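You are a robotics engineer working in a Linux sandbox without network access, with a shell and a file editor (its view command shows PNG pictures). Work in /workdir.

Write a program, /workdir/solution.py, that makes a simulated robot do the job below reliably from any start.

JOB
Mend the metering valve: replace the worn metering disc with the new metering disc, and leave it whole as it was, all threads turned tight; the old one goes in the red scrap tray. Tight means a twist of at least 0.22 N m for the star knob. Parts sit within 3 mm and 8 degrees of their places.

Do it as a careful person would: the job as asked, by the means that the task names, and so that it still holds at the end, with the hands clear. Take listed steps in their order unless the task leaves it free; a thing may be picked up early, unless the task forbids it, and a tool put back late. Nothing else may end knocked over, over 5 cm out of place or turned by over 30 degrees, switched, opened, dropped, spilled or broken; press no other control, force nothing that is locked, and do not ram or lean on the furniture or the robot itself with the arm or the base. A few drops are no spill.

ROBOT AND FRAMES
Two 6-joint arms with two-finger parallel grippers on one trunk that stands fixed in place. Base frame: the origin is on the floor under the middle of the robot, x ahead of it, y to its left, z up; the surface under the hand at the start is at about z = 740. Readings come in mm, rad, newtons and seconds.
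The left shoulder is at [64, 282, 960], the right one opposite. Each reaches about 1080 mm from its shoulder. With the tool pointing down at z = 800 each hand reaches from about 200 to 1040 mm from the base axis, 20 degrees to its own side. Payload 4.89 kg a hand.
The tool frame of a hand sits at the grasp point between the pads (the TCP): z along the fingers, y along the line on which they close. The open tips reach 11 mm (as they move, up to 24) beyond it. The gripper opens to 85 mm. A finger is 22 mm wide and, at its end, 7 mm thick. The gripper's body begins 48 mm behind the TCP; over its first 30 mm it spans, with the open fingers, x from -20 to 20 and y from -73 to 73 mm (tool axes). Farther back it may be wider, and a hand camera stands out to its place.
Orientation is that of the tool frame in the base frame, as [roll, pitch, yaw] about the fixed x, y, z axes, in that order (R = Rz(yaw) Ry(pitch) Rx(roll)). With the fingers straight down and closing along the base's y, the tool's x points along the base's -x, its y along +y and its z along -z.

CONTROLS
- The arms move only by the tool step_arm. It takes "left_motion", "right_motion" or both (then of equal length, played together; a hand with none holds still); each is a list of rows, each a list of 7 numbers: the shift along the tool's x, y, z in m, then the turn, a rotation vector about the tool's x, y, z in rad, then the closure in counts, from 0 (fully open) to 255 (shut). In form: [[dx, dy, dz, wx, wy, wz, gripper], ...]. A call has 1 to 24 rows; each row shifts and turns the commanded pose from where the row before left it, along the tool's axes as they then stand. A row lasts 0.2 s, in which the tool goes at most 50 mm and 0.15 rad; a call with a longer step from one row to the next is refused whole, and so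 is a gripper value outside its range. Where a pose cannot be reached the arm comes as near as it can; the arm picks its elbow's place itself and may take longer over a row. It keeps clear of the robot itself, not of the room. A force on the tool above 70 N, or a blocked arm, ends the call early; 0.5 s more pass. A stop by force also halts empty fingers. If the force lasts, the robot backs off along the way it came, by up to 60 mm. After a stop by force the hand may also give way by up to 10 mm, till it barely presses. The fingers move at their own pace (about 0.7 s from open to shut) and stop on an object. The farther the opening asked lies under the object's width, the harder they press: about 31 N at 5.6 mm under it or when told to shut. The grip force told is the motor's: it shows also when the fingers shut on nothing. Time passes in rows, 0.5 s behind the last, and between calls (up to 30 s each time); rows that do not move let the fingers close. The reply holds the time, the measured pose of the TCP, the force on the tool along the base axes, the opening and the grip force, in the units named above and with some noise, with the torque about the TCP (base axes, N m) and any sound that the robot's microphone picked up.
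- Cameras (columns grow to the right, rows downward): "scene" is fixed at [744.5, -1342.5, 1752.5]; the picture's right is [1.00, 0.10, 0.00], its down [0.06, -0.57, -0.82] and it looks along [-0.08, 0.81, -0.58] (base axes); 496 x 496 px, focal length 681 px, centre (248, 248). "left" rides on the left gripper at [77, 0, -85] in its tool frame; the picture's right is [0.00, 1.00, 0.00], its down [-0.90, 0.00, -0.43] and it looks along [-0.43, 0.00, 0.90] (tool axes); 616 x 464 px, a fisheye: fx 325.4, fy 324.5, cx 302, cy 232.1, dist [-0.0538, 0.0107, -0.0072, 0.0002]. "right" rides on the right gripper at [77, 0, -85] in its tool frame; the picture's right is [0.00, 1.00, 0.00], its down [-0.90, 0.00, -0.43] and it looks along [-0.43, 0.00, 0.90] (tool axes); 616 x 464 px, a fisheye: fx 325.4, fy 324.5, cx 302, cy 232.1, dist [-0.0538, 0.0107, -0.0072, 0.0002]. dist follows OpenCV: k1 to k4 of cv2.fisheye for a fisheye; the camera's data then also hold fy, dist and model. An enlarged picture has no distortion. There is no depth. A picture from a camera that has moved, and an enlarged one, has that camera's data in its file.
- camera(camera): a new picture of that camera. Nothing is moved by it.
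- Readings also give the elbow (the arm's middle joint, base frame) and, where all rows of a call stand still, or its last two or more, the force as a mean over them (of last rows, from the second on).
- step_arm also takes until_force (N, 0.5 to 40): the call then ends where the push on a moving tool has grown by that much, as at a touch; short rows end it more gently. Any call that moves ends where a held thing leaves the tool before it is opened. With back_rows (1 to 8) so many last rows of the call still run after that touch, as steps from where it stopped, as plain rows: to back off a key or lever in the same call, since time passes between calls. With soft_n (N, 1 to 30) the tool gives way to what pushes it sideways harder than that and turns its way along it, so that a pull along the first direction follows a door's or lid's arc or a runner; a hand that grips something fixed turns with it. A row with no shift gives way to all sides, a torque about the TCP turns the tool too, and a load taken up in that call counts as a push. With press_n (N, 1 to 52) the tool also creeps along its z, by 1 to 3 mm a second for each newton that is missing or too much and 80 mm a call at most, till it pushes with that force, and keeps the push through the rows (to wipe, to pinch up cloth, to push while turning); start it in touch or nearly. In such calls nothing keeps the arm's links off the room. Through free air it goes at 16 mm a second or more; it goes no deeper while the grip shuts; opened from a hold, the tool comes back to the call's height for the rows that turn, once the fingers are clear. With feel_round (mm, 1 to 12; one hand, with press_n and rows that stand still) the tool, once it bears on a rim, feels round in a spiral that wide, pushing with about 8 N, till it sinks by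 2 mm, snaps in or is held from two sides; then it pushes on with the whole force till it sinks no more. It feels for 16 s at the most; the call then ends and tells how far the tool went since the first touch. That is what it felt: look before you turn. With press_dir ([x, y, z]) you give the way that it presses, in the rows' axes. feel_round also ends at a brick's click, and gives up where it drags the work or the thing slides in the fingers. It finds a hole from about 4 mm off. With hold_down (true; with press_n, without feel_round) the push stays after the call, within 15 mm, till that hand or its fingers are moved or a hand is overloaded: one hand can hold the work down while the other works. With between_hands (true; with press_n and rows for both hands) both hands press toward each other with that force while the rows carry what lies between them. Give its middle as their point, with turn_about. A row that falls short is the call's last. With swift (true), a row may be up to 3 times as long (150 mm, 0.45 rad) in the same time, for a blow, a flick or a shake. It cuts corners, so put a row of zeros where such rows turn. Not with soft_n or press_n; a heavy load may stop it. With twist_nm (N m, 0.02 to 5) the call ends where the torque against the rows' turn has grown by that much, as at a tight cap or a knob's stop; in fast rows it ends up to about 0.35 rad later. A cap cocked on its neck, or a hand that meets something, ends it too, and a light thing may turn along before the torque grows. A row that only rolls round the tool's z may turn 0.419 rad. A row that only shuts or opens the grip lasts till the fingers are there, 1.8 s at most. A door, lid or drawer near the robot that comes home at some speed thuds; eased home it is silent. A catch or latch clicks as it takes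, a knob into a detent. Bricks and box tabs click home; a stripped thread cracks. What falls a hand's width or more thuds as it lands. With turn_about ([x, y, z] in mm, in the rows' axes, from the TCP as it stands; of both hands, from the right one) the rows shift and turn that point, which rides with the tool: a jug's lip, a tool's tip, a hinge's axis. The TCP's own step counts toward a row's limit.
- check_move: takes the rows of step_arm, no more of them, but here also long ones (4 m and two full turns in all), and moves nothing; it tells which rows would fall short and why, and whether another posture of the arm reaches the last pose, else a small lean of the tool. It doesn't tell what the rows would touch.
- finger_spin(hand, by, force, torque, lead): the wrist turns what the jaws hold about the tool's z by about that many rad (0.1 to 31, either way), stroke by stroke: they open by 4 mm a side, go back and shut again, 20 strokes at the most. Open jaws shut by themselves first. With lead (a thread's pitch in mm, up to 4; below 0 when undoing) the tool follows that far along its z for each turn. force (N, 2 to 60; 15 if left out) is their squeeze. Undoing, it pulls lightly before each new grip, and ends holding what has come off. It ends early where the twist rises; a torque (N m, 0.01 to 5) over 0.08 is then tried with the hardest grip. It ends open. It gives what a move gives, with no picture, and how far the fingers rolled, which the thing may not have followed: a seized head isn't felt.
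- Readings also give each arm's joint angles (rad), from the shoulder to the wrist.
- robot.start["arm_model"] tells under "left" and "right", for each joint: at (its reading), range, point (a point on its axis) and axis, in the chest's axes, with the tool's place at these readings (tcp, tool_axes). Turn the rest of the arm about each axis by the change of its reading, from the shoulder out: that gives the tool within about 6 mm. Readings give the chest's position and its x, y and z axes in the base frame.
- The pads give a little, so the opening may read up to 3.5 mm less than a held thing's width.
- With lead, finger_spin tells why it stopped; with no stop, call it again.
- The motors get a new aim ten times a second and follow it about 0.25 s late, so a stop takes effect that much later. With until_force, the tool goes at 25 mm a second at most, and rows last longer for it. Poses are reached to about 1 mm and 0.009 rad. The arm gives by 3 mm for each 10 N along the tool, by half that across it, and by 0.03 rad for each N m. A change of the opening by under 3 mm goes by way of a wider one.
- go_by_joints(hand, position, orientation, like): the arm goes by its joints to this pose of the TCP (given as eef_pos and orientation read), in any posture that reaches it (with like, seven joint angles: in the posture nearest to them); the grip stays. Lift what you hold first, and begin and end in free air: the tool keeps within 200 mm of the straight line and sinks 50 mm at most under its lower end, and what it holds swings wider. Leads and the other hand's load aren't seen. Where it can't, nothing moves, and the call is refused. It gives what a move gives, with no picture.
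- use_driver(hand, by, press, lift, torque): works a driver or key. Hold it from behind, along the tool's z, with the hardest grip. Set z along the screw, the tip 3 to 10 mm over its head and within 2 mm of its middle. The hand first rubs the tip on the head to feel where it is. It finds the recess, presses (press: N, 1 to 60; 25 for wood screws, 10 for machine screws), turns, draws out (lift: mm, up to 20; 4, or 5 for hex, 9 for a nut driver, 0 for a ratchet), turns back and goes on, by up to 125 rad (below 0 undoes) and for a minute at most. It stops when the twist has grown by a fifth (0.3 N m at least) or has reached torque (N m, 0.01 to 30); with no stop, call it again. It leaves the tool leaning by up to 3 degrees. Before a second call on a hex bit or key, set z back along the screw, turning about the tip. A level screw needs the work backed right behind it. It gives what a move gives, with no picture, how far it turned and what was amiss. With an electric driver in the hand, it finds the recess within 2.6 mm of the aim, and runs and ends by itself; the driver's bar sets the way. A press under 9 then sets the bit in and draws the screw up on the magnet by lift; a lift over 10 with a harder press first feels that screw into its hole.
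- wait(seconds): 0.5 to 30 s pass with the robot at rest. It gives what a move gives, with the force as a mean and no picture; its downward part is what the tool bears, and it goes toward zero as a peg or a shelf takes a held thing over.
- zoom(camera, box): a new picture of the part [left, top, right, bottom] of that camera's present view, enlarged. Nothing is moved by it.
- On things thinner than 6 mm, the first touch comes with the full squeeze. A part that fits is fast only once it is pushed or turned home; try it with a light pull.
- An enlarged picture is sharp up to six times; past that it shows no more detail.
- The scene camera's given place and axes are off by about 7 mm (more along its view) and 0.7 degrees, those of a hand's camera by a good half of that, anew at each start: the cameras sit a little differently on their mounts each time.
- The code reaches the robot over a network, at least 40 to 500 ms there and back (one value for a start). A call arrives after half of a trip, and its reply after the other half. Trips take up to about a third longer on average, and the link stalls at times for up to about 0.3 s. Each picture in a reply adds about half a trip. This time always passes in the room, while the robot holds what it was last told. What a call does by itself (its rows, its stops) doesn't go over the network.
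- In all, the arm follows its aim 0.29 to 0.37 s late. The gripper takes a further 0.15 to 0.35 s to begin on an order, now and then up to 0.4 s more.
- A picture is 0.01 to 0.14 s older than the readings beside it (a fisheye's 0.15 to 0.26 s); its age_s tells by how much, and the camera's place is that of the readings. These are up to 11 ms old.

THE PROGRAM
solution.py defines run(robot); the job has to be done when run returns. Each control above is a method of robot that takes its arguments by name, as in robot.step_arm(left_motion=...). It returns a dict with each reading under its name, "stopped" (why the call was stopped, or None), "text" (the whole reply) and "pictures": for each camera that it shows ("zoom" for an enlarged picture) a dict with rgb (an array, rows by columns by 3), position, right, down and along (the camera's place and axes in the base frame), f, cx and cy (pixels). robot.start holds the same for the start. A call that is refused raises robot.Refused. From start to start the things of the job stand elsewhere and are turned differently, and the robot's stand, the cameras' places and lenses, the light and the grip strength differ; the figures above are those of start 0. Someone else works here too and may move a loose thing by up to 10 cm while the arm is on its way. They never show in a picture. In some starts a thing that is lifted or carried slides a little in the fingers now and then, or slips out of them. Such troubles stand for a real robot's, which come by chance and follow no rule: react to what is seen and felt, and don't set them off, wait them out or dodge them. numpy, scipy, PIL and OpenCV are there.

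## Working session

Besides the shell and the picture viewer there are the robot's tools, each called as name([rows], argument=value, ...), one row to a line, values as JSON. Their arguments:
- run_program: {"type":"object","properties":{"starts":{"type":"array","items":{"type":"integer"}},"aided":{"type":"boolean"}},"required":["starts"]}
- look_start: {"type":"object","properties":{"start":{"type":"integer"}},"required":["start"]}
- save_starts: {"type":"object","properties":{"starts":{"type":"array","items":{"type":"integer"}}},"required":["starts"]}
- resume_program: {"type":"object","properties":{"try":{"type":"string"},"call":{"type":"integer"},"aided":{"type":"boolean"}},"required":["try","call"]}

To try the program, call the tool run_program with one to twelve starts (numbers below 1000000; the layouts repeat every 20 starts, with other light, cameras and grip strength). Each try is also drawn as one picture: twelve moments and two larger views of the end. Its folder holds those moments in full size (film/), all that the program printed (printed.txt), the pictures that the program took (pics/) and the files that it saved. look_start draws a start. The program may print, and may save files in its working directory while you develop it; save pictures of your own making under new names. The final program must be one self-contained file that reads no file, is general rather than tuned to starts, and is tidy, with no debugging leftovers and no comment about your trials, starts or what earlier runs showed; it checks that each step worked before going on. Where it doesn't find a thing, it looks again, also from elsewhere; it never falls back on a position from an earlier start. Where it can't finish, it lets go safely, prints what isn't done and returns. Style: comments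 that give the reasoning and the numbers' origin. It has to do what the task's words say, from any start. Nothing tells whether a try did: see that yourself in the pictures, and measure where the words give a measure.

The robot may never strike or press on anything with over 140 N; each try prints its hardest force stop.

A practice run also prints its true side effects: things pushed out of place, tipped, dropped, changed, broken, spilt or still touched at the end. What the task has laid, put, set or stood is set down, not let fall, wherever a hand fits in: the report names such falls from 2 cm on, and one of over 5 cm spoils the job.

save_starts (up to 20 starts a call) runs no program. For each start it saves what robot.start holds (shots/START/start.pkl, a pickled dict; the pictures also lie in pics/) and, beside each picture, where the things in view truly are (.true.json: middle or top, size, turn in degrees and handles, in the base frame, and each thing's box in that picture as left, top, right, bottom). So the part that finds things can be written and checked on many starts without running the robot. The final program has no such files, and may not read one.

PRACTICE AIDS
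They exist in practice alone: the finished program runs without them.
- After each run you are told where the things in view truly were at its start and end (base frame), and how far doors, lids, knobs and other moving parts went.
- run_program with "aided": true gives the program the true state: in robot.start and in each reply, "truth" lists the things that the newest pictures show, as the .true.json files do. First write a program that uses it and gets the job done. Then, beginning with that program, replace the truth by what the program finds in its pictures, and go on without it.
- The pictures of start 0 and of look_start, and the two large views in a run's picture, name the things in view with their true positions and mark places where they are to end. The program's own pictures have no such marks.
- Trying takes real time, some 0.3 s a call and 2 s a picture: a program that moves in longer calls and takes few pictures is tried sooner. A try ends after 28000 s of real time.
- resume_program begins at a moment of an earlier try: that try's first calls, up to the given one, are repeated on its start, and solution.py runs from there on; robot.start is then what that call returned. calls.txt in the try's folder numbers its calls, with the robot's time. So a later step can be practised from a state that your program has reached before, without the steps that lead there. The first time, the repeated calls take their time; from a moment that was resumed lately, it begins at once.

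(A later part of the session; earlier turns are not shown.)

```bash
cd /workdir; cat dev/p4_job.py
```

```text
# ------------------------------------------------------------------------------------------ job

HIGH = 350         # over the table: clear of all that stands on it (the leaflet has 265)
MARGIN = 15        # kept from all things on the way
CARRY = 38         # a carried part's height over the table: it clears a 32 mm disc
SPARE_WIDTH = 14   # the fingers open this much wider than a part
APPROACH = 45      # the straight last stretch to a grip
HOME = 4           # this near its seat a part is on it: views tell heights to about 2 mm, and
#                    the next place where it can rest is 7 mm (the knob) or 14 mm higher
STROKE = 150 * DEG  # the wrist's roll either way; it has 170, and 300 in all suits a hexagon
SNUG = 0.13        # N m: the knob has met its seat; while it runs it takes 0.04
TIGHT = 0.4        # N m: safely over the 0.22 asked for; the thread bears more than 1
ATTEMPTS = 12

# Overviews: the point aimed at (in the valve's frame), the hand's yaw and its lean.
STATIONS = [((100, 0, 50), 0, 0.2), ((0, 140, 50), 0.8, -0.1), ((0, -140, 50), -0.8, -0.1),
            ((-120, 0, 50), 0, -0.3)]

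# A way to do something: the pose to travel to, the pose to go on to by feel, the grip to open for.
Option = namedtuple('Option', 'goal end grip', defaults=(None, None))

# Where a grip's centre may lie on the pads: off their middle line, and behind their tips.
# Leaning fingers reach a low part only with a corner.
BITES = [(0, 10), (0, 7), (0, 4), (0, 2), (8, 7), (-8, 7), (8, 4), (-8, 4)]

# Turns of the hand to try, if the yaw that is wished for won't do.
ASIDE = np.array([0, 0.45, -0.45, 0.9, -0.9, 1.35, -1.35, 1.9, -1.9, 2.5, -2.5])


class Bench:
    """What is known of the table, and how a hand gets about over it and looks at it."""

    def __init__(self, robot):
        self.hand, self.spare = Hand(robot, 'left'), Hand(robot, 'right')
        self.scene = {}       # thing -> pose, for all that is known and not in the hand
        self.last_seen = {}   # thing -> where on the table to look for it first
        self.overview = None

    @property
    def valve(self):
        return self.scene[VALVE]

    @property
    def table(self):
        return self.valve[2, 3] if self.scene else TABLE

    @property
    def heading(self):
        return yaw_of(self.valve)

    def foot_of(self, thing, frame):
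        return np.append(placed(frame, thing.middle)[:2], self.table)

    def height_on_stud(self, frame):
        """How high a part sits on the stud; None if it is not on it."""
        x, y, z = placed(inv(self.valve), frame[:3, 3])
        return z if np.hypot(x, y) < 5 and z < STUD_TOP and tilt_of(frame) < 20 * DEG else None

    def is_well_on_stud(self, frame):
        """Whether the stud runs through the part, rather than the part being perched on it."""
        height = self.height_on_stud(frame)
        return height is not None and height < STUD_TOP - 6 and tilt_of(frame) < 12 * DEG

    # Getting about.

    def route(self, goal):
        """The straight way to goal, lifted over whatever is in it."""
        hand = self.hand

        def is_free(tool):
            if hand.hold:
                skin = placed(tool @ hand.hold.pose, hand.hold.part.skin)
                if skin[:, 2].min() < self.table + CARRY or clearance(self.scene, skin) < MARGIN:
                    return False
            return hand.clearance(self.scene, tool, max(hand.opening, hand.asked_opening)) > MARGIN

        stations = hand.line_to(goal)
        lifts = [next((lift for lift in range(0, HIGH, 8) if is_free(raised(tool, lift))), HIGH)
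                 for tool in stations]
        # Each station rises as far as its neighbours do, so the legs between them are free too.
        return [*map(raised, stations, ndimage.maximum_filter1d(lifts, 3)), goal]

    def go(self, options, purpose):
        """Travel to the first option that is in reach, and give it."""
        hand = self.hand
        for option in itertools.islice(options, 100):
            path = self.route(option.goal)
            if hand.reaches(path + ([] if option.end is None else [option.end])):
                if option.grip:
                    hand.asked_opening = option.grip.width + SPARE_WIDTH
                hand.follow(path)
                if norm(hand.pose[:3, 3] - option.goal[:3, 3]) > 6:
                    raise OutOfReach(f'the arm fell short of the place to {purpose}')
                return option
        raise OutOfReach(f'the {hand.side} arm has no clear way to {purpose}')

    def rise(self, hand):
        hand.follow([raised(hand.pose, max(0, self.table + HIGH - hand.pose[2, 3]))])

    def rest(self, hand):
        """Beside the shoulder, out of the other arm's way."""
        self.rise(hand)
        hand.follow(hand.line_to(fingers_down((400, 550 * hand.outward, self.table + HIGH), 0)))

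    def face(self, target, distance, yaws, lean=0.0, sights=None, others=None):
        """Aim the camera at target from one of the yaws, so that others hide few of the sights.
        Where the arm lacks room or reach, it leans or backs away."""
        hand = self.hand

        def options():
            choices = grid(range(len(yaws)), (0, 0.25, -0.25, 0.5), (0, 70, 140), (0, 0.4, 0.8))
            for rank, tip, back, hidden in choices[np.argsort(abs(choices) @ [0.2, 1.5, 0.006, 5])]:
                tool = hand.aimed_at(target, distance + back, yaws[int(rank)], lean + tip)
                eye = (tool @ hand.camera)[:3, 3]
                if sights is not None and in_sight(others, sights, eye).mean() < 0.8 - hidden:
                    continue
                if hand.clearance(self.scene, tool, OPEN) > MARGIN + 5:
                    yield Option(tool)

        self.go(options(), 'look')

    # Looking.

    def survey(self):
        """Find the valve, choose the arm for it, and find all else that is in the way."""
        valve = self.find_valve()
        self.scene = {VALVE: valve, **{part: raised(valve, part.seat) for part in (COVER, KNOB)}}
        # The arm that comes in from the valve's front has the leaflet behind its work.
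        self.hand, self.spare = sorted((self.hand, self.spare), key=lambda hand: abs(
            wrapped(hand.bearing(valve[:3, 3]) - self.heading)))
        self.rest(self.spare)
        self.rise(self.hand)
        for _ in self.overviews():
            if LEAFLET in self.scene:
                break
        self.calibrate()
        self.scene[WORN] = raised(self.valve, WORN.seat)
        for thing in (TRAY, NEW):
            self.scene[thing] = self.search(thing)

    def find_valve(self):
        """Look from where the hands are, then from farther in and out."""
        for lookout in (None, (520, 170), (380, 330), (650, 380)):
            fits = []
            for hand in (self.hand, self.spare):
                if lookout:
                    self.rise(hand)
                    place = (lookout[0], lookout[1] * hand.outward, TABLE + HIGH + 30)
                    hand.follow(hand.line_to(fingers_down(place, -0.5 * hand.outward)))
                below = np.append(hand.pose[:2, 3], TABLE)
                for spot in likely_spots(CLOSED_VALVE, hand.look(), below, {})[:2]:
                    view = hand.look(spot + UP * 30, 150)
                    fits.append(fit_standing(CLOSED_VALVE, spot, [view], {}, 56, LEVEL))
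            if fits and best(fits).score > SEEN:
                return standing(best(fits).pose[:3, 3], yaw_of(best(fits).pose))
        raise Unfinished('the valve is nowhere to be seen')

    def calibrate(self):
        """Measure the valve's pose and the hand camera's offset from four sides."""
        hand, rough = self.hand, self.valve
        mounted = {part: frame for part, frame in without(self.scene, VALVE).items()
                   if self.height_on_stud(frame) is not None}
        target, views, fits = rough[:3, 3] + UP * 50, [], []
        # The first four suffice; the others stand in for any that fails.
        for yaw, lean, distance in [
                (0, -0.4, 300), (1.4, 0.15, 200), (-1.4, 0.15, 200), (0, 0, 200),
                (0.9, -0.2, 240), (-0.9, -0.2, 240), (0.4, 0.2, 240)]:
            try:
                self.face(target, distance, self.heading + yaw + ASIDE[:5] / 2, lean)
            except OutOfReach:
                continue
            view = hand.look(target, 100)
            fit = fit_valve(rough, view, mounted)
            if fit.score > SEEN:
                views.append(view)
                fits.append(fit.pose)
            if len(fits) >= 4:
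                mount, valve, error = calibration(views, fits)
                if error < 1.5:  # pixels; good fits leave half of one
                    hand.mount = mount
                    for thing in (VALVE, *mounted):
                        self.scene[thing] = valve @ inv(rough) @ self.scene[thing]
                    return
        raise Unfinished('the views of the valve do not agree')

    def overviews(self):
        """Views from high up, from each station in reach. Each notes where the leaflet stands."""
        for aim, yaw, lean in STATIONS:
            try:
                self.face(placed(self.valve, aim), 400, self.heading + yaw + ASIDE, lean)
            except OutOfReach:
                continue
            self.overview = self.hand.look()
            fit = fit_leaflet(self.overview, without(self.scene, LEAFLET))
            if fit.score > SEEN:
                self.scene[LEAFLET] = fit.pose
            yield self.overview

    def search(self, thing):
        """Find a thing whose place isn't known. The hand stays high and only enlarges."""
        centre, fits = self.valve[:3, 3], []
        for view in self.overviews():
            spots = sorted(likely_spots(thing, view, centre, self.scene),
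                           key=lambda spot: -fit_standing(thing, spot, [view], self.scene).score)
            trials = [(spot, 32) for spot in spots[:3]]
            if thing in self.last_seen:
                # On the valve a part makes no patch of its own, so that place is tried anyway.
                trials = [*trials[:1], (self.last_seen[thing], 52), *trials[1:], (centre, 80)]
            for spot, reach in trials:
                close = self.hand.look(spot + UP * 20, thing.radius + reach + 10)
                fits.append(fit_loose(thing, spot, [close], self.scene, reach))
                if fits[-1].score > pass_mark(thing):
                    return fits[-1].pose
        if fits and best(fits).score > SEEN:
            return best(fits).pose  # a close look will tell
        raise Unfinished(f'the {thing.name} is nowhere to be seen')

    def find(self, thing):
        """Measure a thing's pose from close by and from two sides."""
        hand = self.hand
        if thing not in self.scene:
            self.scene[thing] = self.search(thing)
        guess, others = self.scene[thing], without(self.scene, thing)
        target, sights = placed(guess, thing.middle), placed(guess, thing.skin[::10])
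        sights = sights[sights[:, 2] >= target[2]]
        yaws, views = self.heading - 0.45 + ASIDE, []
        for _ in range(2):
            self.face(target, 190 + thing.radius, yaws, 0, sights, others)
            views.append(hand.look(target, thing.radius + 30))
            yaws = swing_and_yaw(hand.pose)[1] + ASIDE[3:]
        fit = fit_loose(thing, self.foot_of(thing, guess), views, others)
        if fit.score < pass_mark(thing):
            self.lose(thing)
        self.scene[thing] = fit.pose
        return fit.pose

    def lose(self, thing):
        self.last_seen[thing] = self.foot_of(thing, self.scene.pop(thing))
        raise Mishap(f'the {thing.name} is no longer where it was')

    def free_spots(self, part):
        """Places near the valve to lay a part aside, as (cost, place), cheapest first."""
        view, spots, room = self.overview, [], part.radius + 25
        for distance in (120, 145, 170, 195):
            for local in ring(distance, 0, count=24)[:, :3]:
                spot = placed(self.valve, local)
                if gaps(self.scene, spot[None] + UP * 10)[0] < room:
                    continue
                # Bare table shows no edges: neither things nor its own rim.
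                radius = view.picture['f'] * room / norm(spot - view.camera[:3, 3])
                clutter = (norm(view.edges - view.pixels(spot), axis=1) < radius).sum() / 30
                unseen = 1 - view.shows(spot + ring(room, 1)[:, :3], self.scene).mean()
                crowding = 1 - gaps(without(self.scene, VALVE), spot[None] + UP * 10)[0] / 100
                # A knob that falls on the valve rolls far, so it is kept on the side that faces
                # away from the table's edge. The others go where the arm has most room.
                side = -local[0] / 60 if part is KNOB else abs(local[0]) / 200
                spots.append((clutter + 2 * unseen + 3 * crowding + distance / 100 + side, spot))
        return sorted(spots, key=lambda spot: spot[0])[:12]


class Job(Bench):
    """The handling of the parts."""

    def __init__(self, robot):
        super().__init__(robot)
        self.tight = False
        self.steps = [
            ('take the star knob off', KNOB, self.lies_aside, self.lay_aside),
            ('take the cover off', COVER, self.lies_aside, self.lay_aside),
            ('put the worn disc in the scrap tray', WORN, self.lies_in_tray, self.discard),
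            ('put the new disc in', NEW, self.is_seated, self.put_on_stud),
            ('put the cover on', COVER, self.is_seated, self.put_on_stud),
            ('turn the star knob tight', KNOB, self.is_fast, self.fasten),
            ('see that the worn disc is still in the tray', WORN, self.lies_in_tray, self.discard)]

    def work(self):
        self.survey()
        while self.steps:
            self.bring(*self.steps[0][1:])
            self.steps.pop(0)

    def bring(self, part, has_arrived, put):
        mishap, fell = None, False
        for _ in range(ATTEMPTS):
            try:
                self.get_clear()
                if isinstance(mishap, OutOfReach):
                    self.change_hands()
                mishap = None
                # A part that fell into its final place is still set down there properly.
                if has_arrived(part, self.find(part)) and not (fell and put != self.lay_aside):
                    return
                self.grip(part)
                put()
                fell = False
            except Mishap as error:
                print(f'{str(error).capitalize()}; trying again.')
                mishap = error
                if isinstance(error, Slip):
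                    self.last_seen[part] = np.append(self.hand.pose[:2, 3], self.table)
                    fell = True
        raise Unfinished(f'{ATTEMPTS} attempts did not bring the {part.name} to its place')

    def get_clear(self):
        """After a mishap: set down what is still held, and back away."""
        hand = self.hand
        if hand.hold and self.height_on_stud(hand.load[hand.hold.part]) is None:
            try:
                self.lay_aside()
            except Slip:
                raise
            except Mishap:
                hand.feel(-UP * HIGH, 4)  # onto whatever is below
        if hand.asked_opening < OPEN:
            self.let_go()

    def change_hands(self):
        self.rest(self.hand)
        self.hand, self.spare = self.spare, self.hand
        next(self.overviews(), None)
        self.calibrate()

    # Whether a part has arrived.

    def lies_aside(self, part, frame):
        gap = gaps(without(self.scene, part), placed(frame, part.skin)).min()
        return tilt_of(frame) < 5 * DEG and frame[2, 3] < self.table + 4 and gap > 20

    def lies_in_tray(self, part, frame):
        skin = placed(inv(self.find(TRAY)) @ frame, part.skin)
        return (abs(skin[:, :2]) < TRAY_INSIDE + 2).all() and skin[:, 2].min() < TRAY_FLOOR + 4

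    def is_seated(self, part, frame):
        """Home on the stud, and well within the task's 8 degrees; the knob may point any way."""
        height = self.height_on_stud(frame)
        askew = part is not KNOB and abs(wrapped(yaw_of(frame) - self.heading, part.period))
        return (height is not None and abs(height - part.seat) < HOME
                and max(askew, tilt_of(frame)) < 5 * DEG)

    def is_fast(self, part, frame):
        return self.tight and self.is_seated(part, frame)

    # Gripping and letting go.

    def grasps(self, part, frame):
        """The clear ways to grip the part, best first."""
        choices = []
        for grip in part.grips:
            for spin, lean in grid(np.arange(0, TURN - 1e-6, grip.step), span(np.pi, 10 * DEG)):
                tool = frame @ pose(grip.centre) @ fingers_down((0, 0, 0), spin, lean)
                if tilt_of(tool @ FLIP) < 62 * DEG:
                    swing, yaw = swing_and_yaw(tool)
                    # A fallen part is gripped half way to its axis, so that the wrist can right
                    # it, and so that it then hangs from the fingers. Spin 0 has the pads on the
                    # knob's flats and beside the cover's port.
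                    ahead = placed(inv(tool) @ frame, part.middle)[2]
                    cost = (norm(swing) ** 2 + max(0, abs(lean + 10 * DEG) - 25 * DEG) ** 2
                            + 0.1 * abs(lean) + 0.1 * max(0, -ahead - 10)
                            + 0.6 * (grip is not part.grips[0])
                            + 0.3 * abs(wrapped(spin, part.period)).clip(0, 1)
                            + 0.08 * abs(wrapped(yaw - self.heading)))
                    for aside, depth in BITES:
                        choices.append((cost + 0.015 * (10 - depth) + 0.025 * abs(aside), tool,
                                        grip, (aside, 0, depth - tip_reach(grip.width))))
        for _, tool, grip, bite in sorted(choices, key=lambda choice: choice[0]):
            tool = tool @ pose(bite)
            before = tool @ pose((0, 0, -APPROACH))
            if all(self.hand.clearance({**self.scene, part: frame}, at, grip.width + extra) > 1.4
                   for at, extra in ((tool, SPARE_WIDTH), (tool, 6), (before, SPARE_WIDTH))):
                yield Option(before, tool, grip)

    def grip(self, part):
        hand, frame = self.hand, self.scene[part]
        if part is KNOB and self.is_well_on_stud(frame):
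            frame = standing([*self.valve[:2, 3], frame[2, 3]], yaw_of(frame))
        elif tilt_of(frame) < 4 * DEG:  # no more than the fit's own error
            frame = standing(frame[:3, 3], yaw_of(frame))
        _, tool, grip = self.go(self.grasps(part, frame), f'grip the {part.name}')
        # A last look: the part may have been moved while the arm was on its way.
        view = hand.look(placed(frame, part.middle), part.radius + 15)
        fit = best_fit(part, [frame], [view], without(self.scene, part), FREE / 10)
        if fit.score < SEEN or norm(fit.pose[:3, 3] - frame[:3, 3]) > 4:
            self.lose(part)
        if hand.follow([tool], 4, until_force=6):
            raise Mishap(f'the fingers met something on their way to the {part.name}')
        if norm(hand.pose[:3, 3] - tool[:3, 3]) > 6:
            raise OutOfReach(f'the arm fell short of the {part.name}')
        hand.shut()
        if not -5 < hand.opening - grip.width < 3:  # the pads give by up to 3.5 mm
            raise Mishap(f'the fingers did not close on the {part.name}')
        hand.hold = Hold(part, inv(hand.pose) @ frame, grip)
        del self.scene[part]

    def let_go(self):
        """Open a little, back out, and rise till the fingers can open wide over the stud."""
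        hand = self.hand
        self.scene.update(hand.load)
        hand.hold = None
        if hand.asked_opening == 0 and hand.opening > 3:
            hand.asked_opening = hand.opening + SPARE_WIDTH
        back = hand.pose @ pose((0, 0, -APPROACH))
        hand.follow([back, raised(back, max(0, self.table + STUD_TOP + 30 - back[2, 3]))], 15)
        hand.asked_opening = OPEN

    def lift(self):
        """Straight up: off the stud, or clear of what the part lay on."""
        hand, part = self.hand, self.hand.hold.part
        way = 15
        if self.height_on_stud(hand.load[part]) is not None:
            if part is KNOB:
                self.unscrew()
            way = STUD_TOP + MARGIN + 1 - self.height_on_stud(hand.load[part])
        if hand.feel(UP * way, 15, 4):
            raise Mishap(f'the {part.name} is caught')

    # Setting down.

    def hover(self, spots):
        """Carry the part over one of the spots, as upright as the wrist can hold it there.
        Gives the tool's pose for the part at rest."""
        hand = self.hand
        part, held, _ = hand.hold

        def options():
            choices, yaw = [], swing_and_yaw(hand.pose)[1]
            for lean, turn in grid(span(70 * DEG, 5 * DEG), ASIDE):
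                tool = fingers_down((0, 0, 0), yaw + turn, lean)
                frame = tool @ held
                lowest = [*placed(frame, part.middle)[:2], placed(frame, part.skin)[:, 2].min()]
                # Past 100 degrees it would fall on its back again. It is then laid flat, but
                # turned, so that the next grip can come from another side.
                tilt = min(tilt_of(frame), 100 * DEG)
                cost = 12 * tilt + 2 * abs(lean) + 0.5 * abs(turn - 1.5 * (tilt == 100 * DEG))
                choices += [(cost + extra, pose(spot - lowest) @ tool) for extra, spot in spots]
            for _, tool in sorted(choices, key=lambda choice: choice[0]):
                if hand.clearance(self.scene, tool, hand.opening + SPARE_WIDTH) > 0.5:
                    yield Option(raised(tool, CARRY + 2), tool)

        return self.go(options(), f'set the {part.name} down').end

    def set_down(self, tool):
        """Lower by feel. A part that has slid in the fingers touches up to 14 mm early."""
        hand = self.hand
        touched = hand.feel(UP * (tool[2, 3] - 8 - hand.pose[2, 3]), 3)
        if not touched or hand.pose[2, 3] > tool[2, 3] + 14:
            self.rise_by(CARRY)
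            self.overview = hand.look()  # so that another place is chosen
            raise Mishap(f'the {hand.hold.part.name} did not meet the ground where it should')
        self.let_go()

    def rise_by(self, way):
        self.hand.follow([raised(self.hand.pose, way)], 8)

    def lay_aside(self):
        self.lift()
        self.set_down(self.hover(self.free_spots(self.hand.hold.part)))

    def discard(self):
        hand = self.hand
        if not hand.holds_straight():
            return self.lay_aside()  # and take it anew from there
        self.lift()
        for _ in range(3):
            tray = self.scene[TRAY]
            tool = self.hover([(0, placed(tray, (0, 0, TRAY_FLOOR)))])
            # The tray is loose too: see that it is still below, else follow it.
            views, others = [hand.look()], {**without(self.scene, TRAY), **hand.load}
            fit = fit_standing(TRAY, tray[:3, 3], views, others)
            if fit.score < SEEN:
                fit = fit_standing(TRAY, tray[:3, 3], views, others, 112)
            if fit.score < SEEN:
                break
            self.scene[TRAY] = fit.pose
            if norm(fit.pose[:2, 3] - tray[:2, 3]) < 8:
                return self.set_down(tool)
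        self.lose(TRAY)

    # Work at the stud.

    def put_on_stud(self):
        hand, part = self.hand, self.hand.hold.part

        def tool_at(height, spin):
            return raised(self.valve, height) @ pose(turn=UP * spin) @ inv(hand.hold.pose)

        if not hand.holds_straight():
            return self.lay_aside()  # and take it anew from there
        self.lift()
        above, depth = STUD_TOP + MARGIN + 1, THREAD_START if part is KNOB else part.seat
        turns = sorted(np.arange(0, TURN - 1e-6, part.period), key=lambda spin: abs(
            wrapped(swing_and_yaw(tool_at(above, spin))[1] - self.heading)))
        self.go((Option(tool_at(above, spin), tool_at(depth, spin)) for spin in turns),
                f'put the {part.name} on')
        spin = part.period * round(wrapped(yaw_of(hand.load[part]) - self.heading) / part.period)
        for _ in range(3):
            self.measure_hold()
            if not hand.holds_straight():
                break
            # Joints that turn back miss by a millimetre; a second step the same way takes it up.
            for height in (STUD_TOP + 10, STUD_TOP + 4):
                hand.follow([tool_at(height, spin)], 4)
            if self.slide_down(depth):
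                return self.let_go()
            self.rise_by(self.table + above - hand.load[part][2, 3])
        raise Mishap(f'the {part.name} does not go down the stud')

    def measure_hold(self):
        """See how the part sits in the fingers now."""
        hand, part = self.hand, self.hand.hold.part
        view = hand.look(placed(hand.load[part], part.middle), part.radius + 12)
        fit = fit_held(part, hand.load[part], hand.pose, view, self.scene)
        if fit.score < SEEN:
            raise Mishap(f'the {part.name} cannot be made out in the fingers')
        # Between the pads it can only be in the middle, whatever the picture says.
        held = inv(hand.pose) @ fit.pose
        held[1, 3] -= placed(held, hand.hold.grip.centre)[1]
        hand.hold = hand.hold._replace(pose=held)

    def slide_down(self, depth):
        """Lower the part by feel; True once at that depth. The bores have about 1 mm of play, so
        it may come to rest on the stud's top, on its shoulder and on the guide pin."""
        hand, part = self.hand, self.hand.hold.part

        def way_left():
            return hand.load[part][2, 3] - self.table - depth

        for _ in range(4):
            hand.feel(-UP * (way_left() + HOME), 5)
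            if way_left() >= HOME:
                hand.feel_round()
            if way_left() < HOME:
                return True
        return False

    # The thread.

    def strokes(self, way):
        """Turn the knob on (way 1) or off (-1), following the thread's lead. After each stroke
        this gives the knob's height over its seat, and whether a rising twist ended it."""
        hand = self.hand
        level, height = hand.pose[2, 3], self.height_on_stud(hand.load[KNOB]) - KNOB.seat
        for _ in range(14):  # the six turns take eight
            if way * hand.roll > STROKE - KNOB.period:
                self.regrip(-way * STROKE, level)
            start = hand.roll
            angle = way * STROKE - start
            # Quick rows overrun a stop by 20 degrees, so the last turns go slowly.
            step = 0.15 if way > 0 and height < HOME else 0.4
            guard = {'twist_nm': SNUG} if way > 0 else {}
            stopped = hand.turn(angle, angle / TURN * PITCH, step, **guard)
            sunk = (hand.roll - start) / TURN * PITCH
            level, height = level - sunk, height - sunk
            yield height, stopped
        raise Mishap('the star knob does not follow its thread')

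    def regrip(self, towards, level):
        """Open, roll the wrist back by whole sixths of a turn, and shut again at that level."""
        hand = self.hand
        hold, hand.hold = hand.hold, None
        hand.asked_opening = hold.grip.width + SPARE_WIDTH
        sixths = int((towards - hand.roll) / KNOB.period * 1.02)
        hand.turn(sixths * KNOB.period, hand.pose[2, 3] - level)
        hand.shut()
        hand.hold = hold

    def is_on_thread(self):
        """A light pull: a free knob comes along."""
        return self.hand.feel(UP * 5, 5, 1.3)

    def unscrew(self):
        self.tight = False
        if self.is_on_thread():
            for height, _ in self.strokes(-1):
                if height > THREAD_START - KNOB.seat - 2 and not self.is_on_thread():
                    break

    def fasten(self):
        hand = self.hand
        if not self.is_well_on_stud(hand.load[KNOB]):
            return self.put_on_stud()  # the next round grips it square to the stud
        hand.feel(-UP * 4, 3, 1)
        for count, (height, stopped) in enumerate(self.strokes(1)):
            if stopped and self.nudge() > SNUG:  # else it was only a jolt
                # A knob that binds high up is not forced, but taken off and set on anew.
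                return self.tighten() if height < HOME else self.put_on_stud()
            if count == 1 and not stopped and not self.is_on_thread():
                return self.put_on_stud()

    def nudge(self):
        """Turn on by 4 degrees and give the twist that it took. It has to be read at once:
        while the hand stands still, the pads creep and the twist fades."""
        if self.hand.roll > STROKE + 10 * DEG:
            self.regrip(0, self.hand.pose[2, 3])
        self.hand.turn(4 * DEG, 0)
        return self.hand.twist

    def tighten(self):
        """On its seat the knob's twist grows by about 0.08 N m with each nudge. Pads that bear
        on its points slip off them first, so it may take many more than five."""
        twists = [self.hand.twist]
        while len(twists) < 2 or min(twists[-2:]) < TIGHT:
            if len(twists) > 20:
                raise Mishap('the star knob does not get tight')
            twists.append(self.nudge())
        self.tight = True
        self.let_go()


def run(robot):
    job = Job(robot)
    try:
        job.work()
        print('The new disc is in, the valve is closed and the worn disc is in the scrap tray.')
    except (Unfinished, Mishap, robot.Refused) as reason:
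        print(f'Giving up: {reason}. Not done:', '; '.join(step[0] for step in job.steps))
    try:
        job.get_clear()
        job.rest(job.hand)
    except (Mishap, robot.Refused) as reason:
        print(f'The hand is not back at rest: {reason}')
```

```bash
cd /workdir; cat dev/p2_vision.py; cat dev/p3_hand.py
```

```text
# --------------------------------------------------------------------------------------- seeing

DIRECTIONS = 12  # an edge is only matched with one that runs the same way within about 20 degrees


def camera_pose(picture):
    frame = pose(picture['position'])
    frame[:3, :3] = np.column_stack([picture['right'], picture['down'], picture['along']])
    return frame


def project(picture, camera, points):
    """Pixels of points, for a fisheye picture or an enlarged one."""
    x, y, z = np.moveaxis(placed(inv(camera), points), -1, 0)
    if picture.get('model') == 'fisheye':
        off_axis = np.hypot(x, y) + 1e-9
        angle = np.minimum(np.arctan2(off_axis, z), 1.4)  # the polynomial folds back beyond
        scale = angle * np.polyval([*picture['dist'][::-1], 1], angle ** 2) / off_axis
    else:
        scale = 1 / np.maximum(z, 1)
    return np.stack([picture['cx'] + picture['f'] * scale * x,
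                     picture['cy'] + picture.get('fy', picture['f']) * scale * y], -1)


def find_edges(rgb):
    """Edge points to a fraction of a pixel, and the angles of their normals."""
    # The square root evens out contrast between light and shade.
    image = cv2.GaussianBlur(np.sqrt(rgb.astype(np.float32) + 10), (0, 0), 1.0)
    dx, dy = cv2.Sobel(image, -1, 1, 0, scale=1 / 8), cv2.Sobel(image, -1, 0, 1, scale=1 / 8)
    xx, yy, xy = (dx * dx).sum(2), (dy * dy).sum(2), (dx * dy).sum(2)
    angle = np.arctan2(2 * xy, xx - yy) / 2
    strength = np.sqrt((xx + yy + np.hypot(xx - yy, 2 * xy)) / 2)
    row, column = np.indices(strength.shape, np.float32)
    cos, sin = np.cos(angle), np.sin(angle)
    ahead = cv2.remap(strength, column + cos, row + sin, cv2.INTER_LINEAR)
    behind = cv2.remap(strength, column - cos, row - sin, cv2.INTER_LINEAR)
    # Soft shadows stay under 0.2 and real outlines over 0.4; grain may ask for more.
    peak = (strength > ahead) & (strength >= behind)
    peak &= strength > max(0.28, 4 * np.median(strength))
    shift = (behind - ahead)[peak] / (ahead + behind - 2 * strength)[peak] / 2
    points = np.column_stack([column[peak] + shift * cos[peak], row[peak] + shift * sin[peak]])
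    return points, angle[peak]


class View:
    """A hand camera's picture, with a table of the nearest edge for each pixel and direction."""

    def __init__(self, picture, hand):
        self.picture, self.hand = picture, hand
        self.rgb = np.asarray(picture['rgb'])
        self.size = np.array(self.rgb.shape[1::-1])
        self.fingers = {gripper(round(hand.opening)): hand.pose}
        self.edges, angles = find_edges(self.rgb)
        self.nearest = np.full((DIRECTIONS, *self.rgb.shape), -1e3, np.float32)[..., :2]
        for direction, table in enumerate(self.nearest):
            alike = abs(wrapped(angles - direction * np.pi / DIRECTIONS, np.pi)) < 20 * DEG
            if alike.any():
                row, column = self.cells(self.edges[alike])
                table[row, column] = self.edges[alike]
                table[:] = table[tuple(ndimage.distance_transform_edt(
                    table[..., 0] < -999, return_distances=False, return_indices=True))]

    @property
    def camera(self):
        return camera_pose(self.picture) @ self.hand.mount

    def pixels(self, points):
        return project(self.picture, self.camera, points)

    def cells(self, pixels):
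        column, row = np.moveaxis(np.clip(pixels.round().astype(int), 0, self.size - 1), -1, 0)
        return row, column

    def inside(self, pixels):
        return ((pixels > 3) & (pixels < self.size - 4)).all(-1)

    def colours(self, points):
        """Red, green and blue where the points appear."""
        return self.rgb[self.cells(self.pixels(points))].T.astype(np.float32)

    def shows(self, points, scene):
        """Which points lie in the picture with neither the fingers nor the scene in the way."""
        seen = self.inside(self.pixels(points))
        seen[seen] = in_sight({**scene, **self.fingers}, points[seen], self.camera[:3, 3])
        return seen

    def seen_edges(self, edges, frame, scene):
        return edges[self.shows(placed(frame, edges[:, :3]), scene)]

    def match(self, edges, frame, shifts=0.0):
        """For each edge point: the nearest like edge, its distance in mm, and the normal in mm
        per pixel."""
        points = placed(frame, edges[:, :3]) + shifts
        pixels = self.pixels(points)
        along = self.pixels(points + edges[:, 3:] @ frame[:3, :3].T) - pixels
        angle = np.arctan2(along[..., 0], -along[..., 1])
        direction = (angle * DIRECTIONS / np.pi).round().astype(int) % DIRECTIONS
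        found = self.nearest[(direction, *self.cells(pixels))]
        scale = norm(points - self.camera[:3, 3], axis=-1) / self.picture['f']
        # The first pixel is free: edge points are a pixel apart.
        miss = np.where(self.inside(pixels), np.maximum(norm(found - pixels, axis=-1) - 1, 0), 1e3)
        return found, miss * scale, np.stack([np.cos(angle), np.sin(angle)], -1) * scale[..., None]


def sweep(thing, frames, shifts, views, blur, edges=None):
    """Each frame at the shift where its edges fit best, best first.

    shifts: an array, or a function that gives one for a frame; blur: the miss that is forgiven.
    """
    edges = thing.edges if edges is None else edges
    results = []
    for frame in frames:
        tried = shifts(frame) if callable(shifts) else shifts
        score = np.zeros(len(tried))
        for view in views:
            seen = view.seen_edges(edges, frame, {thing: frame})
            seen = seen[::len(seen) // 150 + 1]
            miss = view.match(seen, frame, tried[:, None])[1]
            score += np.exp(-(miss / blur) ** 2).sum(1) / (len(seen) + 5)
        results.append((score.max(), pose(tried[score.argmax()]) @ frame))
    return [frame for _, frame in sorted(results, key=lambda result: -result[0])]


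# How far a fit may stray from its start, along and about the thing's own x, y and z.
ON_TABLE = np.array([10, 10, 0.3, 0.003, 0.003, 0.3])
ON_STUD = np.array([0.7, 0.7, 5, 0.02, 0.02, 0.3])
LEVEL = np.array([10, 10, 10, 0.01, 0.01, 0.3])
FREE = np.array([10, 10, 10, 0.2, 0.2, 0.3])

# A right fit scores 0.9 to 1, or 0.6 to 0.9 for large things and from afar.
Fit = namedtuple('Fit', 'score pose')
SURE, SEEN = 0.9, 0.55


def pass_mark(thing):
    """A wrong fit stays under 0.5; of a small part that may lie any way up, under 0.6."""
    return 0.7 if thing.grips else SEEN


def best(fits):
    return max(fits, key=lambda fit: fit.score)


def refine(thing, start, views, others, slack, widths=(3, 2, 1.5, 1, 0.7, 0.5, 0.5)):
    """Pull the thing's edges onto those of the views, matching ever more narrowly."""
    def frame_at(change):
        return start @ pose(change[:3], change[3:])

    def errors(change):
        return np.concatenate([
            ((view.pixels(placed(frame_at(change), edges[:, :3])) - found) * normals).sum(1)
            for view, edges, found, normals in pairs])

    change = np.zeros(6)
    for width in widths:
        frame, pairs = frame_at(change), []
        for view in views:
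            edges = view.seen_edges(thing.edges, frame, {**others, thing: frame})
            found, miss, normals = view.match(edges, frame)
            pairs.append((view, edges[miss < width], found[miss < width], normals[miss < width]))
        slope = np.column_stack([(errors(change + nudge) - errors(change)) / 1e-4
                                 for nudge in 1e-4 * np.eye(6)])
        for _ in range(4):
            error = errors(change)
            weighted = slope.T / (1 + (2.5 * error / width) ** 2)
            change -= np.linalg.solve(weighted @ slope + np.diag(1 / slack ** 2),
                                      weighted @ error + change / slack ** 2)
    return frame_at(change)


def agreement(thing, frame, views, others):
    """0 to 1: the share of the thing's visible edges that the views show, less if its colour is
    wrong or hardly anything of it can be seen."""
    shares = []
    for view in views:
        flanks = thing.flanks(placed(inv(frame), view.camera[:3, 3]))
        edges = view.seen_edges(np.vstack([thing.edges, *flanks]), frame, {**others, thing: frame})
        share = (view.match(edges, frame)[1] < 0.8).sum() / max(len(edges), len(thing.edges) / 5)
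        core = placed(frame, thing.core)
        core = core[view.shows(core, others)]
        if thing.colour and len(core) > 10:
            share *= min(1, 2.5 * thing.colour(*view.colours(core)).mean())
        shares.append(share)
    return np.mean(shares)


def best_fit(thing, frames, views, others, slack, resting=False):
    """The best of these starts after refining. A resting thing neither floats nor sinks in."""
    fits = []
    for frame in frames:
        frame = refine(thing, frame, views, others, slack)
        score = agreement(thing, frame, views, others)
        if resting:
            score /= 1 + (clearance(others, placed(frame, thing.skin)) / 6) ** 4
        fits.append(Fit(score, frame))
    return best(fits)


def spins(thing, frame, step):
    return [frame @ pose(turn=UP * angle) for angle in np.arange(0, thing.period - 1e-6, step)]


def nudged(frames, half, step):
    return [frame @ pose(turn=UP * angle) for frame in frames for angle in span(half, step)]


def fit_standing(thing, foot, views, others, reach=32, slack=ON_TABLE):
    """The thing standing upright at the height of foot and within reach of it."""
    step = 4 / thing.radius  # moves the outermost edge by 4 mm
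    frames = sweep(thing, spins(thing, pose(foot), 2 * step),
                   grid(span(reach, 4), span(reach, 4), [0]), views, 4)
    frames = sweep(thing, nudged(frames[:4], step, step / 2),
                   grid(span(4, 1), span(4, 1), [0]), views, 1.5)
    return best_fit(thing, frames[:3], views, others, slack)


def fit_on_stud(part, views, others):
    """The part anywhere between its seat and the stud's top."""
    heights = np.arange(-2, STUD_TOP - part.seat, 1.5)
    frames = sweep(part, spins(part, raised(others[VALVE], part.seat), 2 / part.radius),
                   grid([0], [0], heights), views, 1.5)
    return best_fit(part, frames[:4], views, others, ON_STUD)


def fit_lying(part, foot, views, others, reach):
    """The part in any attitude within reach of foot, on the table or on other things."""
    # The height of what it may lie on. Thin things such as the stud cannot carry it.
    cell, levels = 5, np.arange(0, 80, 3)
    axis = span(reach + 70, cell)
    solid = gaps(others, foot + grid(axis, axis, levels), 0) < -1
    ground = (solid.reshape(len(axis), len(axis), -1) * (levels + 2)).max(2)
    ground = np.maximum(*[ndimage.grey_opening(ground, size) for size in ((1, 3), (3, 1))])
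    shifts = grid(span(reach, cell), span(reach, cell))

    def lowered(frame):
        skin = placed(frame, part.skin[::5]) - foot
        cells = ((shifts[:, None] + skin[:, :2] - axis[0]) / cell).round().astype(int)
        return np.column_stack([shifts, (ground[cells[..., 0], cells[..., 1]] - skin[:, 2]).max(1)])

    # First the axis, from the round edges (for the knob: a circle between points and notches).
    rings = np.vstack([part.rings, *([ring(18, 7), ring(18, 21)] if part is KNOB else [])])
    frames = [standing(foot, yaw) @ pose(turn=(0, tilt, 0)) @ pose(-part.middle)
              for tilt in np.linspace(0, np.pi, 13)
              for yaw in np.linspace(0, TURN, 1 + round(23 * np.sin(tilt)), endpoint=False)]
    frames = sweep(part, frames, lowered, views, 3.5, rings)
    near = grid(*[span(3, 1.5)] * 3)
    frames = [sweep(part, spins(part, refine(part, frame, views, others, FREE, (5, 4, 3)),
                                4 / part.radius), near, views, 2)[0] for frame in frames[:12]]
    return best_fit(part, frames, views, others, FREE, resting=True)


def fit_loose(thing, foot, views, others, reach=32):
    """The thing near foot. The likely poses are tried first, as they are much quicker to try."""
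    fit = fit_standing(thing, foot, views, others, reach)
    if not thing.grips:
        return fit
    # Set free, the fit of a knob that lies on its back sinks into the table and is found out.
    fits = [best_fit(thing, [fit.pose], views, others, FREE, resting=True)]
    if norm(foot - others[VALVE][:3, 3]) < reach + 20:
        fits.append(fit_on_stud(thing, views, others))
    if best(fits).score < SURE:
        fits.append(fit_lying(thing, foot, views, others, reach))
    return best(fits)


def fit_valve(rough, view, mounted):
    """The valve as one view of a camera that is not yet calibrated shows it."""
    frames = sweep(VALVE, nudged([rough], 0.04, 0.04),
                   grid(span(20, 2), span(20, 2), span(12, 4)), [view], 2.5)
    frames = sweep(VALVE, nudged(frames[:1], 0.02, 0.01),
                   grid(span(2, 0.7), span(2, 0.7), span(4, 1.3)), [view], 1)
    others = {part: frames[0] @ inv(rough) @ frame for part, frame in mounted.items()}
    return best_fit(VALVE, frames[:2], [view], others, LEVEL)


def fit_leaflet(view, others):
    """The leaflet, which stands somewhere behind the valve and faces the same way."""
    valve = others[VALVE]
    frames = sweep(LEAFLET, nudged([valve @ pose((200, 0, 0))], 36 * DEG, 3 * DEG),
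                   grid(span(160, 10), span(260, 10), [0]) @ valve[:3, :3].T, [view], 9)
    frames = sweep(LEAFLET, nudged(frames[:4], 2 * DEG, DEG),
                   grid(span(9, 3), span(9, 3), [0]), [view], 3)
    return best_fit(LEAFLET, frames[:3], [view], others, LEVEL)


def fit_held(part, expected, tool, view, others):
    """The part in the fingers, where it may have slid between the pads and turned about them."""
    tips = tool @ pose((0, 0, 15))
    frames = [tips @ pose(turn=(0, angle, 0)) @ inv(tips) @ expected for angle in span(0.3, 0.06)]
    slides = grid(span(7.5, 1.5), span(1, 1), np.arange(-4.5, 15, 1.5)) @ tool[:3, :3].T
    frames = nudged(sweep(part, frames, slides, [view], 2)[:3], 0.5, 2 / part.radius)
    frames = sweep(part, frames, grid(*[span(2, 1)] * 3), [view], 1.2)
    return best_fit(part, [expected, *frames[:4]], [view], others, FREE * 0.3)


def colour_mask(thing, r, g, b, window):
    """1 where pixels may belong to the thing. Black and white are told from the grey table by
    their brightness against the median over a window well wider than the thing."""
    mask = thing.colour(r, g, b)
    if thing.shade:
        ground = cv2.medianBlur(g.astype(np.uint8), min(window, 254) | 1) + 1.0
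        mask &= g > 1.1 * ground if thing.shade > 0 else g < 0.7 * ground
    return mask.astype(np.float32)


def likely_spots(thing, view, centre, lookalikes):
    """Places on the table around centre where the view has a patch of the thing's colour and
    size, likeliest first. Things that look alike are left out."""
    cell, axis = 4, span(460, 4)
    places = centre + grid(axis, axis, [0])
    colours = view.colours(places + UP * 15).reshape(3, len(axis), -1)
    mask = colour_mask(thing, *colours, 160 // cell)
    mask *= view.shows(places + UP * 5, lookalikes).reshape(mask.shape)
    # A patch counts by how far it stands out from its surroundings; glare spreads wide.
    inner, outer = (ndimage.gaussian_filter(mask, share * thing.radius / cell)
                    for share in (0.5, 1.5))
    patch = inner - outer
    peaks = (patch == ndimage.maximum_filter(patch, int(2 * thing.radius / cell))) & (patch > 0.15)
    return places[peaks.ravel()][np.argsort(-patch[peaks])][:8]


def calibration(views, fits):
    """The camera's offset on its mount, and the valve's pose, that make single fits agree.

    Each fit says where the valve appears in one view. The offset (some 4 mm and 0.4 degrees)
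    turns with the hand and the valve does not, which tells the two apart. Also gives the
    remaining error in pixels.
    """
    points = VALVE.edges[::8, :3]
    seen = [view.pixels(placed(fit, points)) for view, fit in zip(views, fits)]
    first = standing(fits[0][:3, 3], yaw_of(fits[0]))

    def unpack(x):
        return pose(x[:3], x[3:6] / 100), first @ standing(x[6:9], x[9] / 100)

    def errors(x, trust):
        mount, valve = unpack(x)
        return np.append([
            project(view.picture, camera_pose(view.picture) @ mount, placed(valve, points)) - pixels
            for view, pixels in zip(views, seen)], trust * (valve[2, 3] - TABLE))

    result = least_squares(errors, np.zeros(10), args=(0,))
    # All views look down, so they tell the height only to about 3 mm. Where the table's stated
    # height lies within that, it is the better figure.
    if abs(unpack(result.x)[1][2, 3] - TABLE) < 4:
        result = least_squares(errors, result.x, args=(100,))
    return (*unpack(result.x), np.sqrt(np.mean(result.fun ** 2)))




# --------------------------------------------------------------------------------------- moving

OPEN = 85  # the fingers' widest opening
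MAX_ROWS = 24
STILL = [0] * 6

# A part in the fingers: its pose in the tool frame and the grip by which it was taken.
Hold = namedtuple('Hold', 'part pose grip')


def row_between(start, end):
    step = inv(start) @ end
    return [*step[:3, 3] / 1000, *turn_of(step)]


class Hand:
    """One arm with its gripper and camera."""

    def __init__(self, robot, side):
        self.robot, self.side = robot, side
        self.outward = 1 if side == 'left' else -1
        self.asked_opening = self.told_opening = OPEN
        self.hold = None
        self.read(robot.start)
        self.lens = robot.start['pictures'][side]
        self.camera = inv(self.pose) @ camera_pose(self.lens)
        self.mount = np.eye(4)  # from the camera's stated pose to its real one

    def read(self, reply):
        def reading(name):
            return np.array(reply[f'{self.side}_{name}'])

        self.pose = pose(reading('eef_pos'),
                         Rotation.from_euler('xyz', reading('orientation')).as_rotvec())
        self.opening = float(reading('grip_width'))
        # Roll and twist count clockwise from above; the two arms' joints mirror each other.
        self.roll = -self.outward * reading('joint angles')[-1]
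        self.twist = -reading('wrist_torque') @ self.pose[:3, 2]

    @property
    def load(self):
        """The held part as a scene."""
        return {self.hold.part: self.pose @ self.hold.pose} if self.hold else {}

    def holds_straight(self):
        """Whether it has the part by its first grip and about along its axis."""
        part, held, grip = self.hold
        return grip is part.grips[0] and tilt_of(FLIP @ held) < 16 * DEG

    def motion(self, rows):
        closure = round(255 * max(0, 1 - self.asked_opening / OPEN))
        return {f'{self.side}_motion': [[*map(float, row), closure] for row in rows]}

    def play(self, rows, **guard):
        """Run the rows; True if the guard (until_force or twist_nm) ended them. If another
        opening has been asked for, the fingers move first."""
        if self.asked_opening != self.told_opening:
            rows, self.told_opening = [STILL, *rows], self.asked_opening
        for first in range(0, len(rows), MAX_ROWS):
            reply = self.robot.step_arm(**self.motion(rows[first:first + MAX_ROWS]), **guard)
            self.read(reply)
            stopped = reply['stopped']
            if self.hold and (self.opening < self.hold.grip.width / 2
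                              or 'left the tool' in (stopped or '')):
                part, self.hold = self.hold.part, None
                raise Slip(f'the {part.name} slipped out of the fingers')
            if stopped and not guard:
                raise Mishap(f'the arm was stopped: {stopped}')
            if stopped:
                return True
        return False

    def shut(self):
        self.asked_opening = 0
        self.play([STILL])

    def follow(self, path, step=None, **guard):
        """Go straight from pose to pose, by step mm a row; slower with a part in the fingers."""
        step = step or (25 if self.hold else 45)
        rows = []
        for start, end in zip([self.pose, *path], path):
            leg = inv(start) @ end
            shift, turn = leg[:3, 3], turn_of(leg)
            count = int(max(norm(shift) / step, norm(turn) / 0.14)) + 1
            poses = [pose(share * shift, share * turn) for share in np.linspace(0, 1, count + 1)]
            rows += map(row_between, poses, poses[1:])
        # A picture may be a quarter of a second old, so the arm is left to come to rest.
        return self.play(rows if guard else rows + [STILL] * 2, **guard)

    def feel(self, way, force, step=2):
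        """Shift by way (base frame) until the push has grown by force; True if it has."""
        return self.follow([pose(way) @ self.pose], step, until_force=force)

    def feel_round(self):
        """Press down lightly and circle, as wide as a stud's radius, until the part sinks."""
        down = -UP @ self.pose[:3, :3]
        self.play([STILL] * 2, press_n=8, feel_round=4, press_dir=down.tolist())

    def turn(self, angle, advance, step=0.4, **guard):
        """Roll the wrist, clockwise from above, and go on along the tool meanwhile."""
        count = int(abs(angle) / step) + 1
        return self.play([[0, 0, advance / count / 1000, 0, 0, angle / count]] * count, **guard)

    def bearing(self, point):
        """The way the arm points to reach there, from its shoulder at (64, +-282)."""
        return np.arctan2(point[1] - 282 * self.outward, point[0] - 64)

    def line_to(self, goal):
        """Poses from here to goal. The wrist rolls less than half a turn either way from the
        arm's bearing, so it must take the way round that passes through that bearing."""
        ends = []
        for tool, roll in ((self.pose, self.roll), (goal, 0)):
            swing, yaw = swing_and_yaw(tool)
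            near = self.bearing(tool[:3, 3]) - roll
            ends.append([*tool[:3, 3], *swing, near + wrapped(yaw - near)])
        change = np.subtract(*ends)
        count = min(int(max(norm(change[:3]) / 22, norm(change[3:]) / 0.27)) + 2, MAX_ROWS - 4)
        return [pose(x[:3], x[3:6]) @ pose(turn=UP * x[6]) @ FLIP
                for x in np.linspace(*ends, count)]

    def reaches(self, path):
        rows = map(row_between, [self.pose, *path], path)
        return 'fall short' not in self.robot.check_move(**self.motion(rows))['text']

    def clearance(self, scene, tool, opening):
        """How far the hand at that pose, and the two wrist joints above it, are from the scene."""
        points = placed(tool, np.vstack([gripper(round(opening)).skin, FITTINGS]))
        # From the arm's model: the second joint lies back and outward from the first, and both
        # are about 130 mm thick.
        wrist = placed(tool, (0, 0, -242))
        left = standing(wrist, self.bearing(wrist))[:3, 1]
        back = np.cross(left, tool[:3, 2])
        joints = np.array([wrist, wrist + 100 * back / norm(back) + 127 * self.outward * left])
        return min(clearance(scene, points), clearance(scene, joints, 100) - 65)

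    def aimed_at(self, target, distance, yaw, lean):
        """The tool pose that has the target in the middle of the picture."""
        tool = fingers_down((0, 0, 0), yaw, lean)
        return pose(target - placed(tool @ self.camera, (0, 0, distance))) @ tool

    def look(self, target=None, radius=None):
        """A view of all, or an enlarged one of that radius round the target."""
        if target is None:
            return View(self.robot.camera(camera=self.side)['pictures'][self.side], self)
        camera = self.pose @ self.camera @ self.mount
        half = min(self.lens['f'] * radius / norm(target - camera[:3, 3]), 220)
        size = np.array(np.shape(self.lens['rgb'])[1::-1])
        middle = np.clip(project(self.lens, camera, target), half, size - half)
        box = [int(edge) for edge in (*(middle - half), *(middle + half))]
        return View(self.robot.zoom(camera=self.side, box=box)['pictures']['zoom'], self)
```

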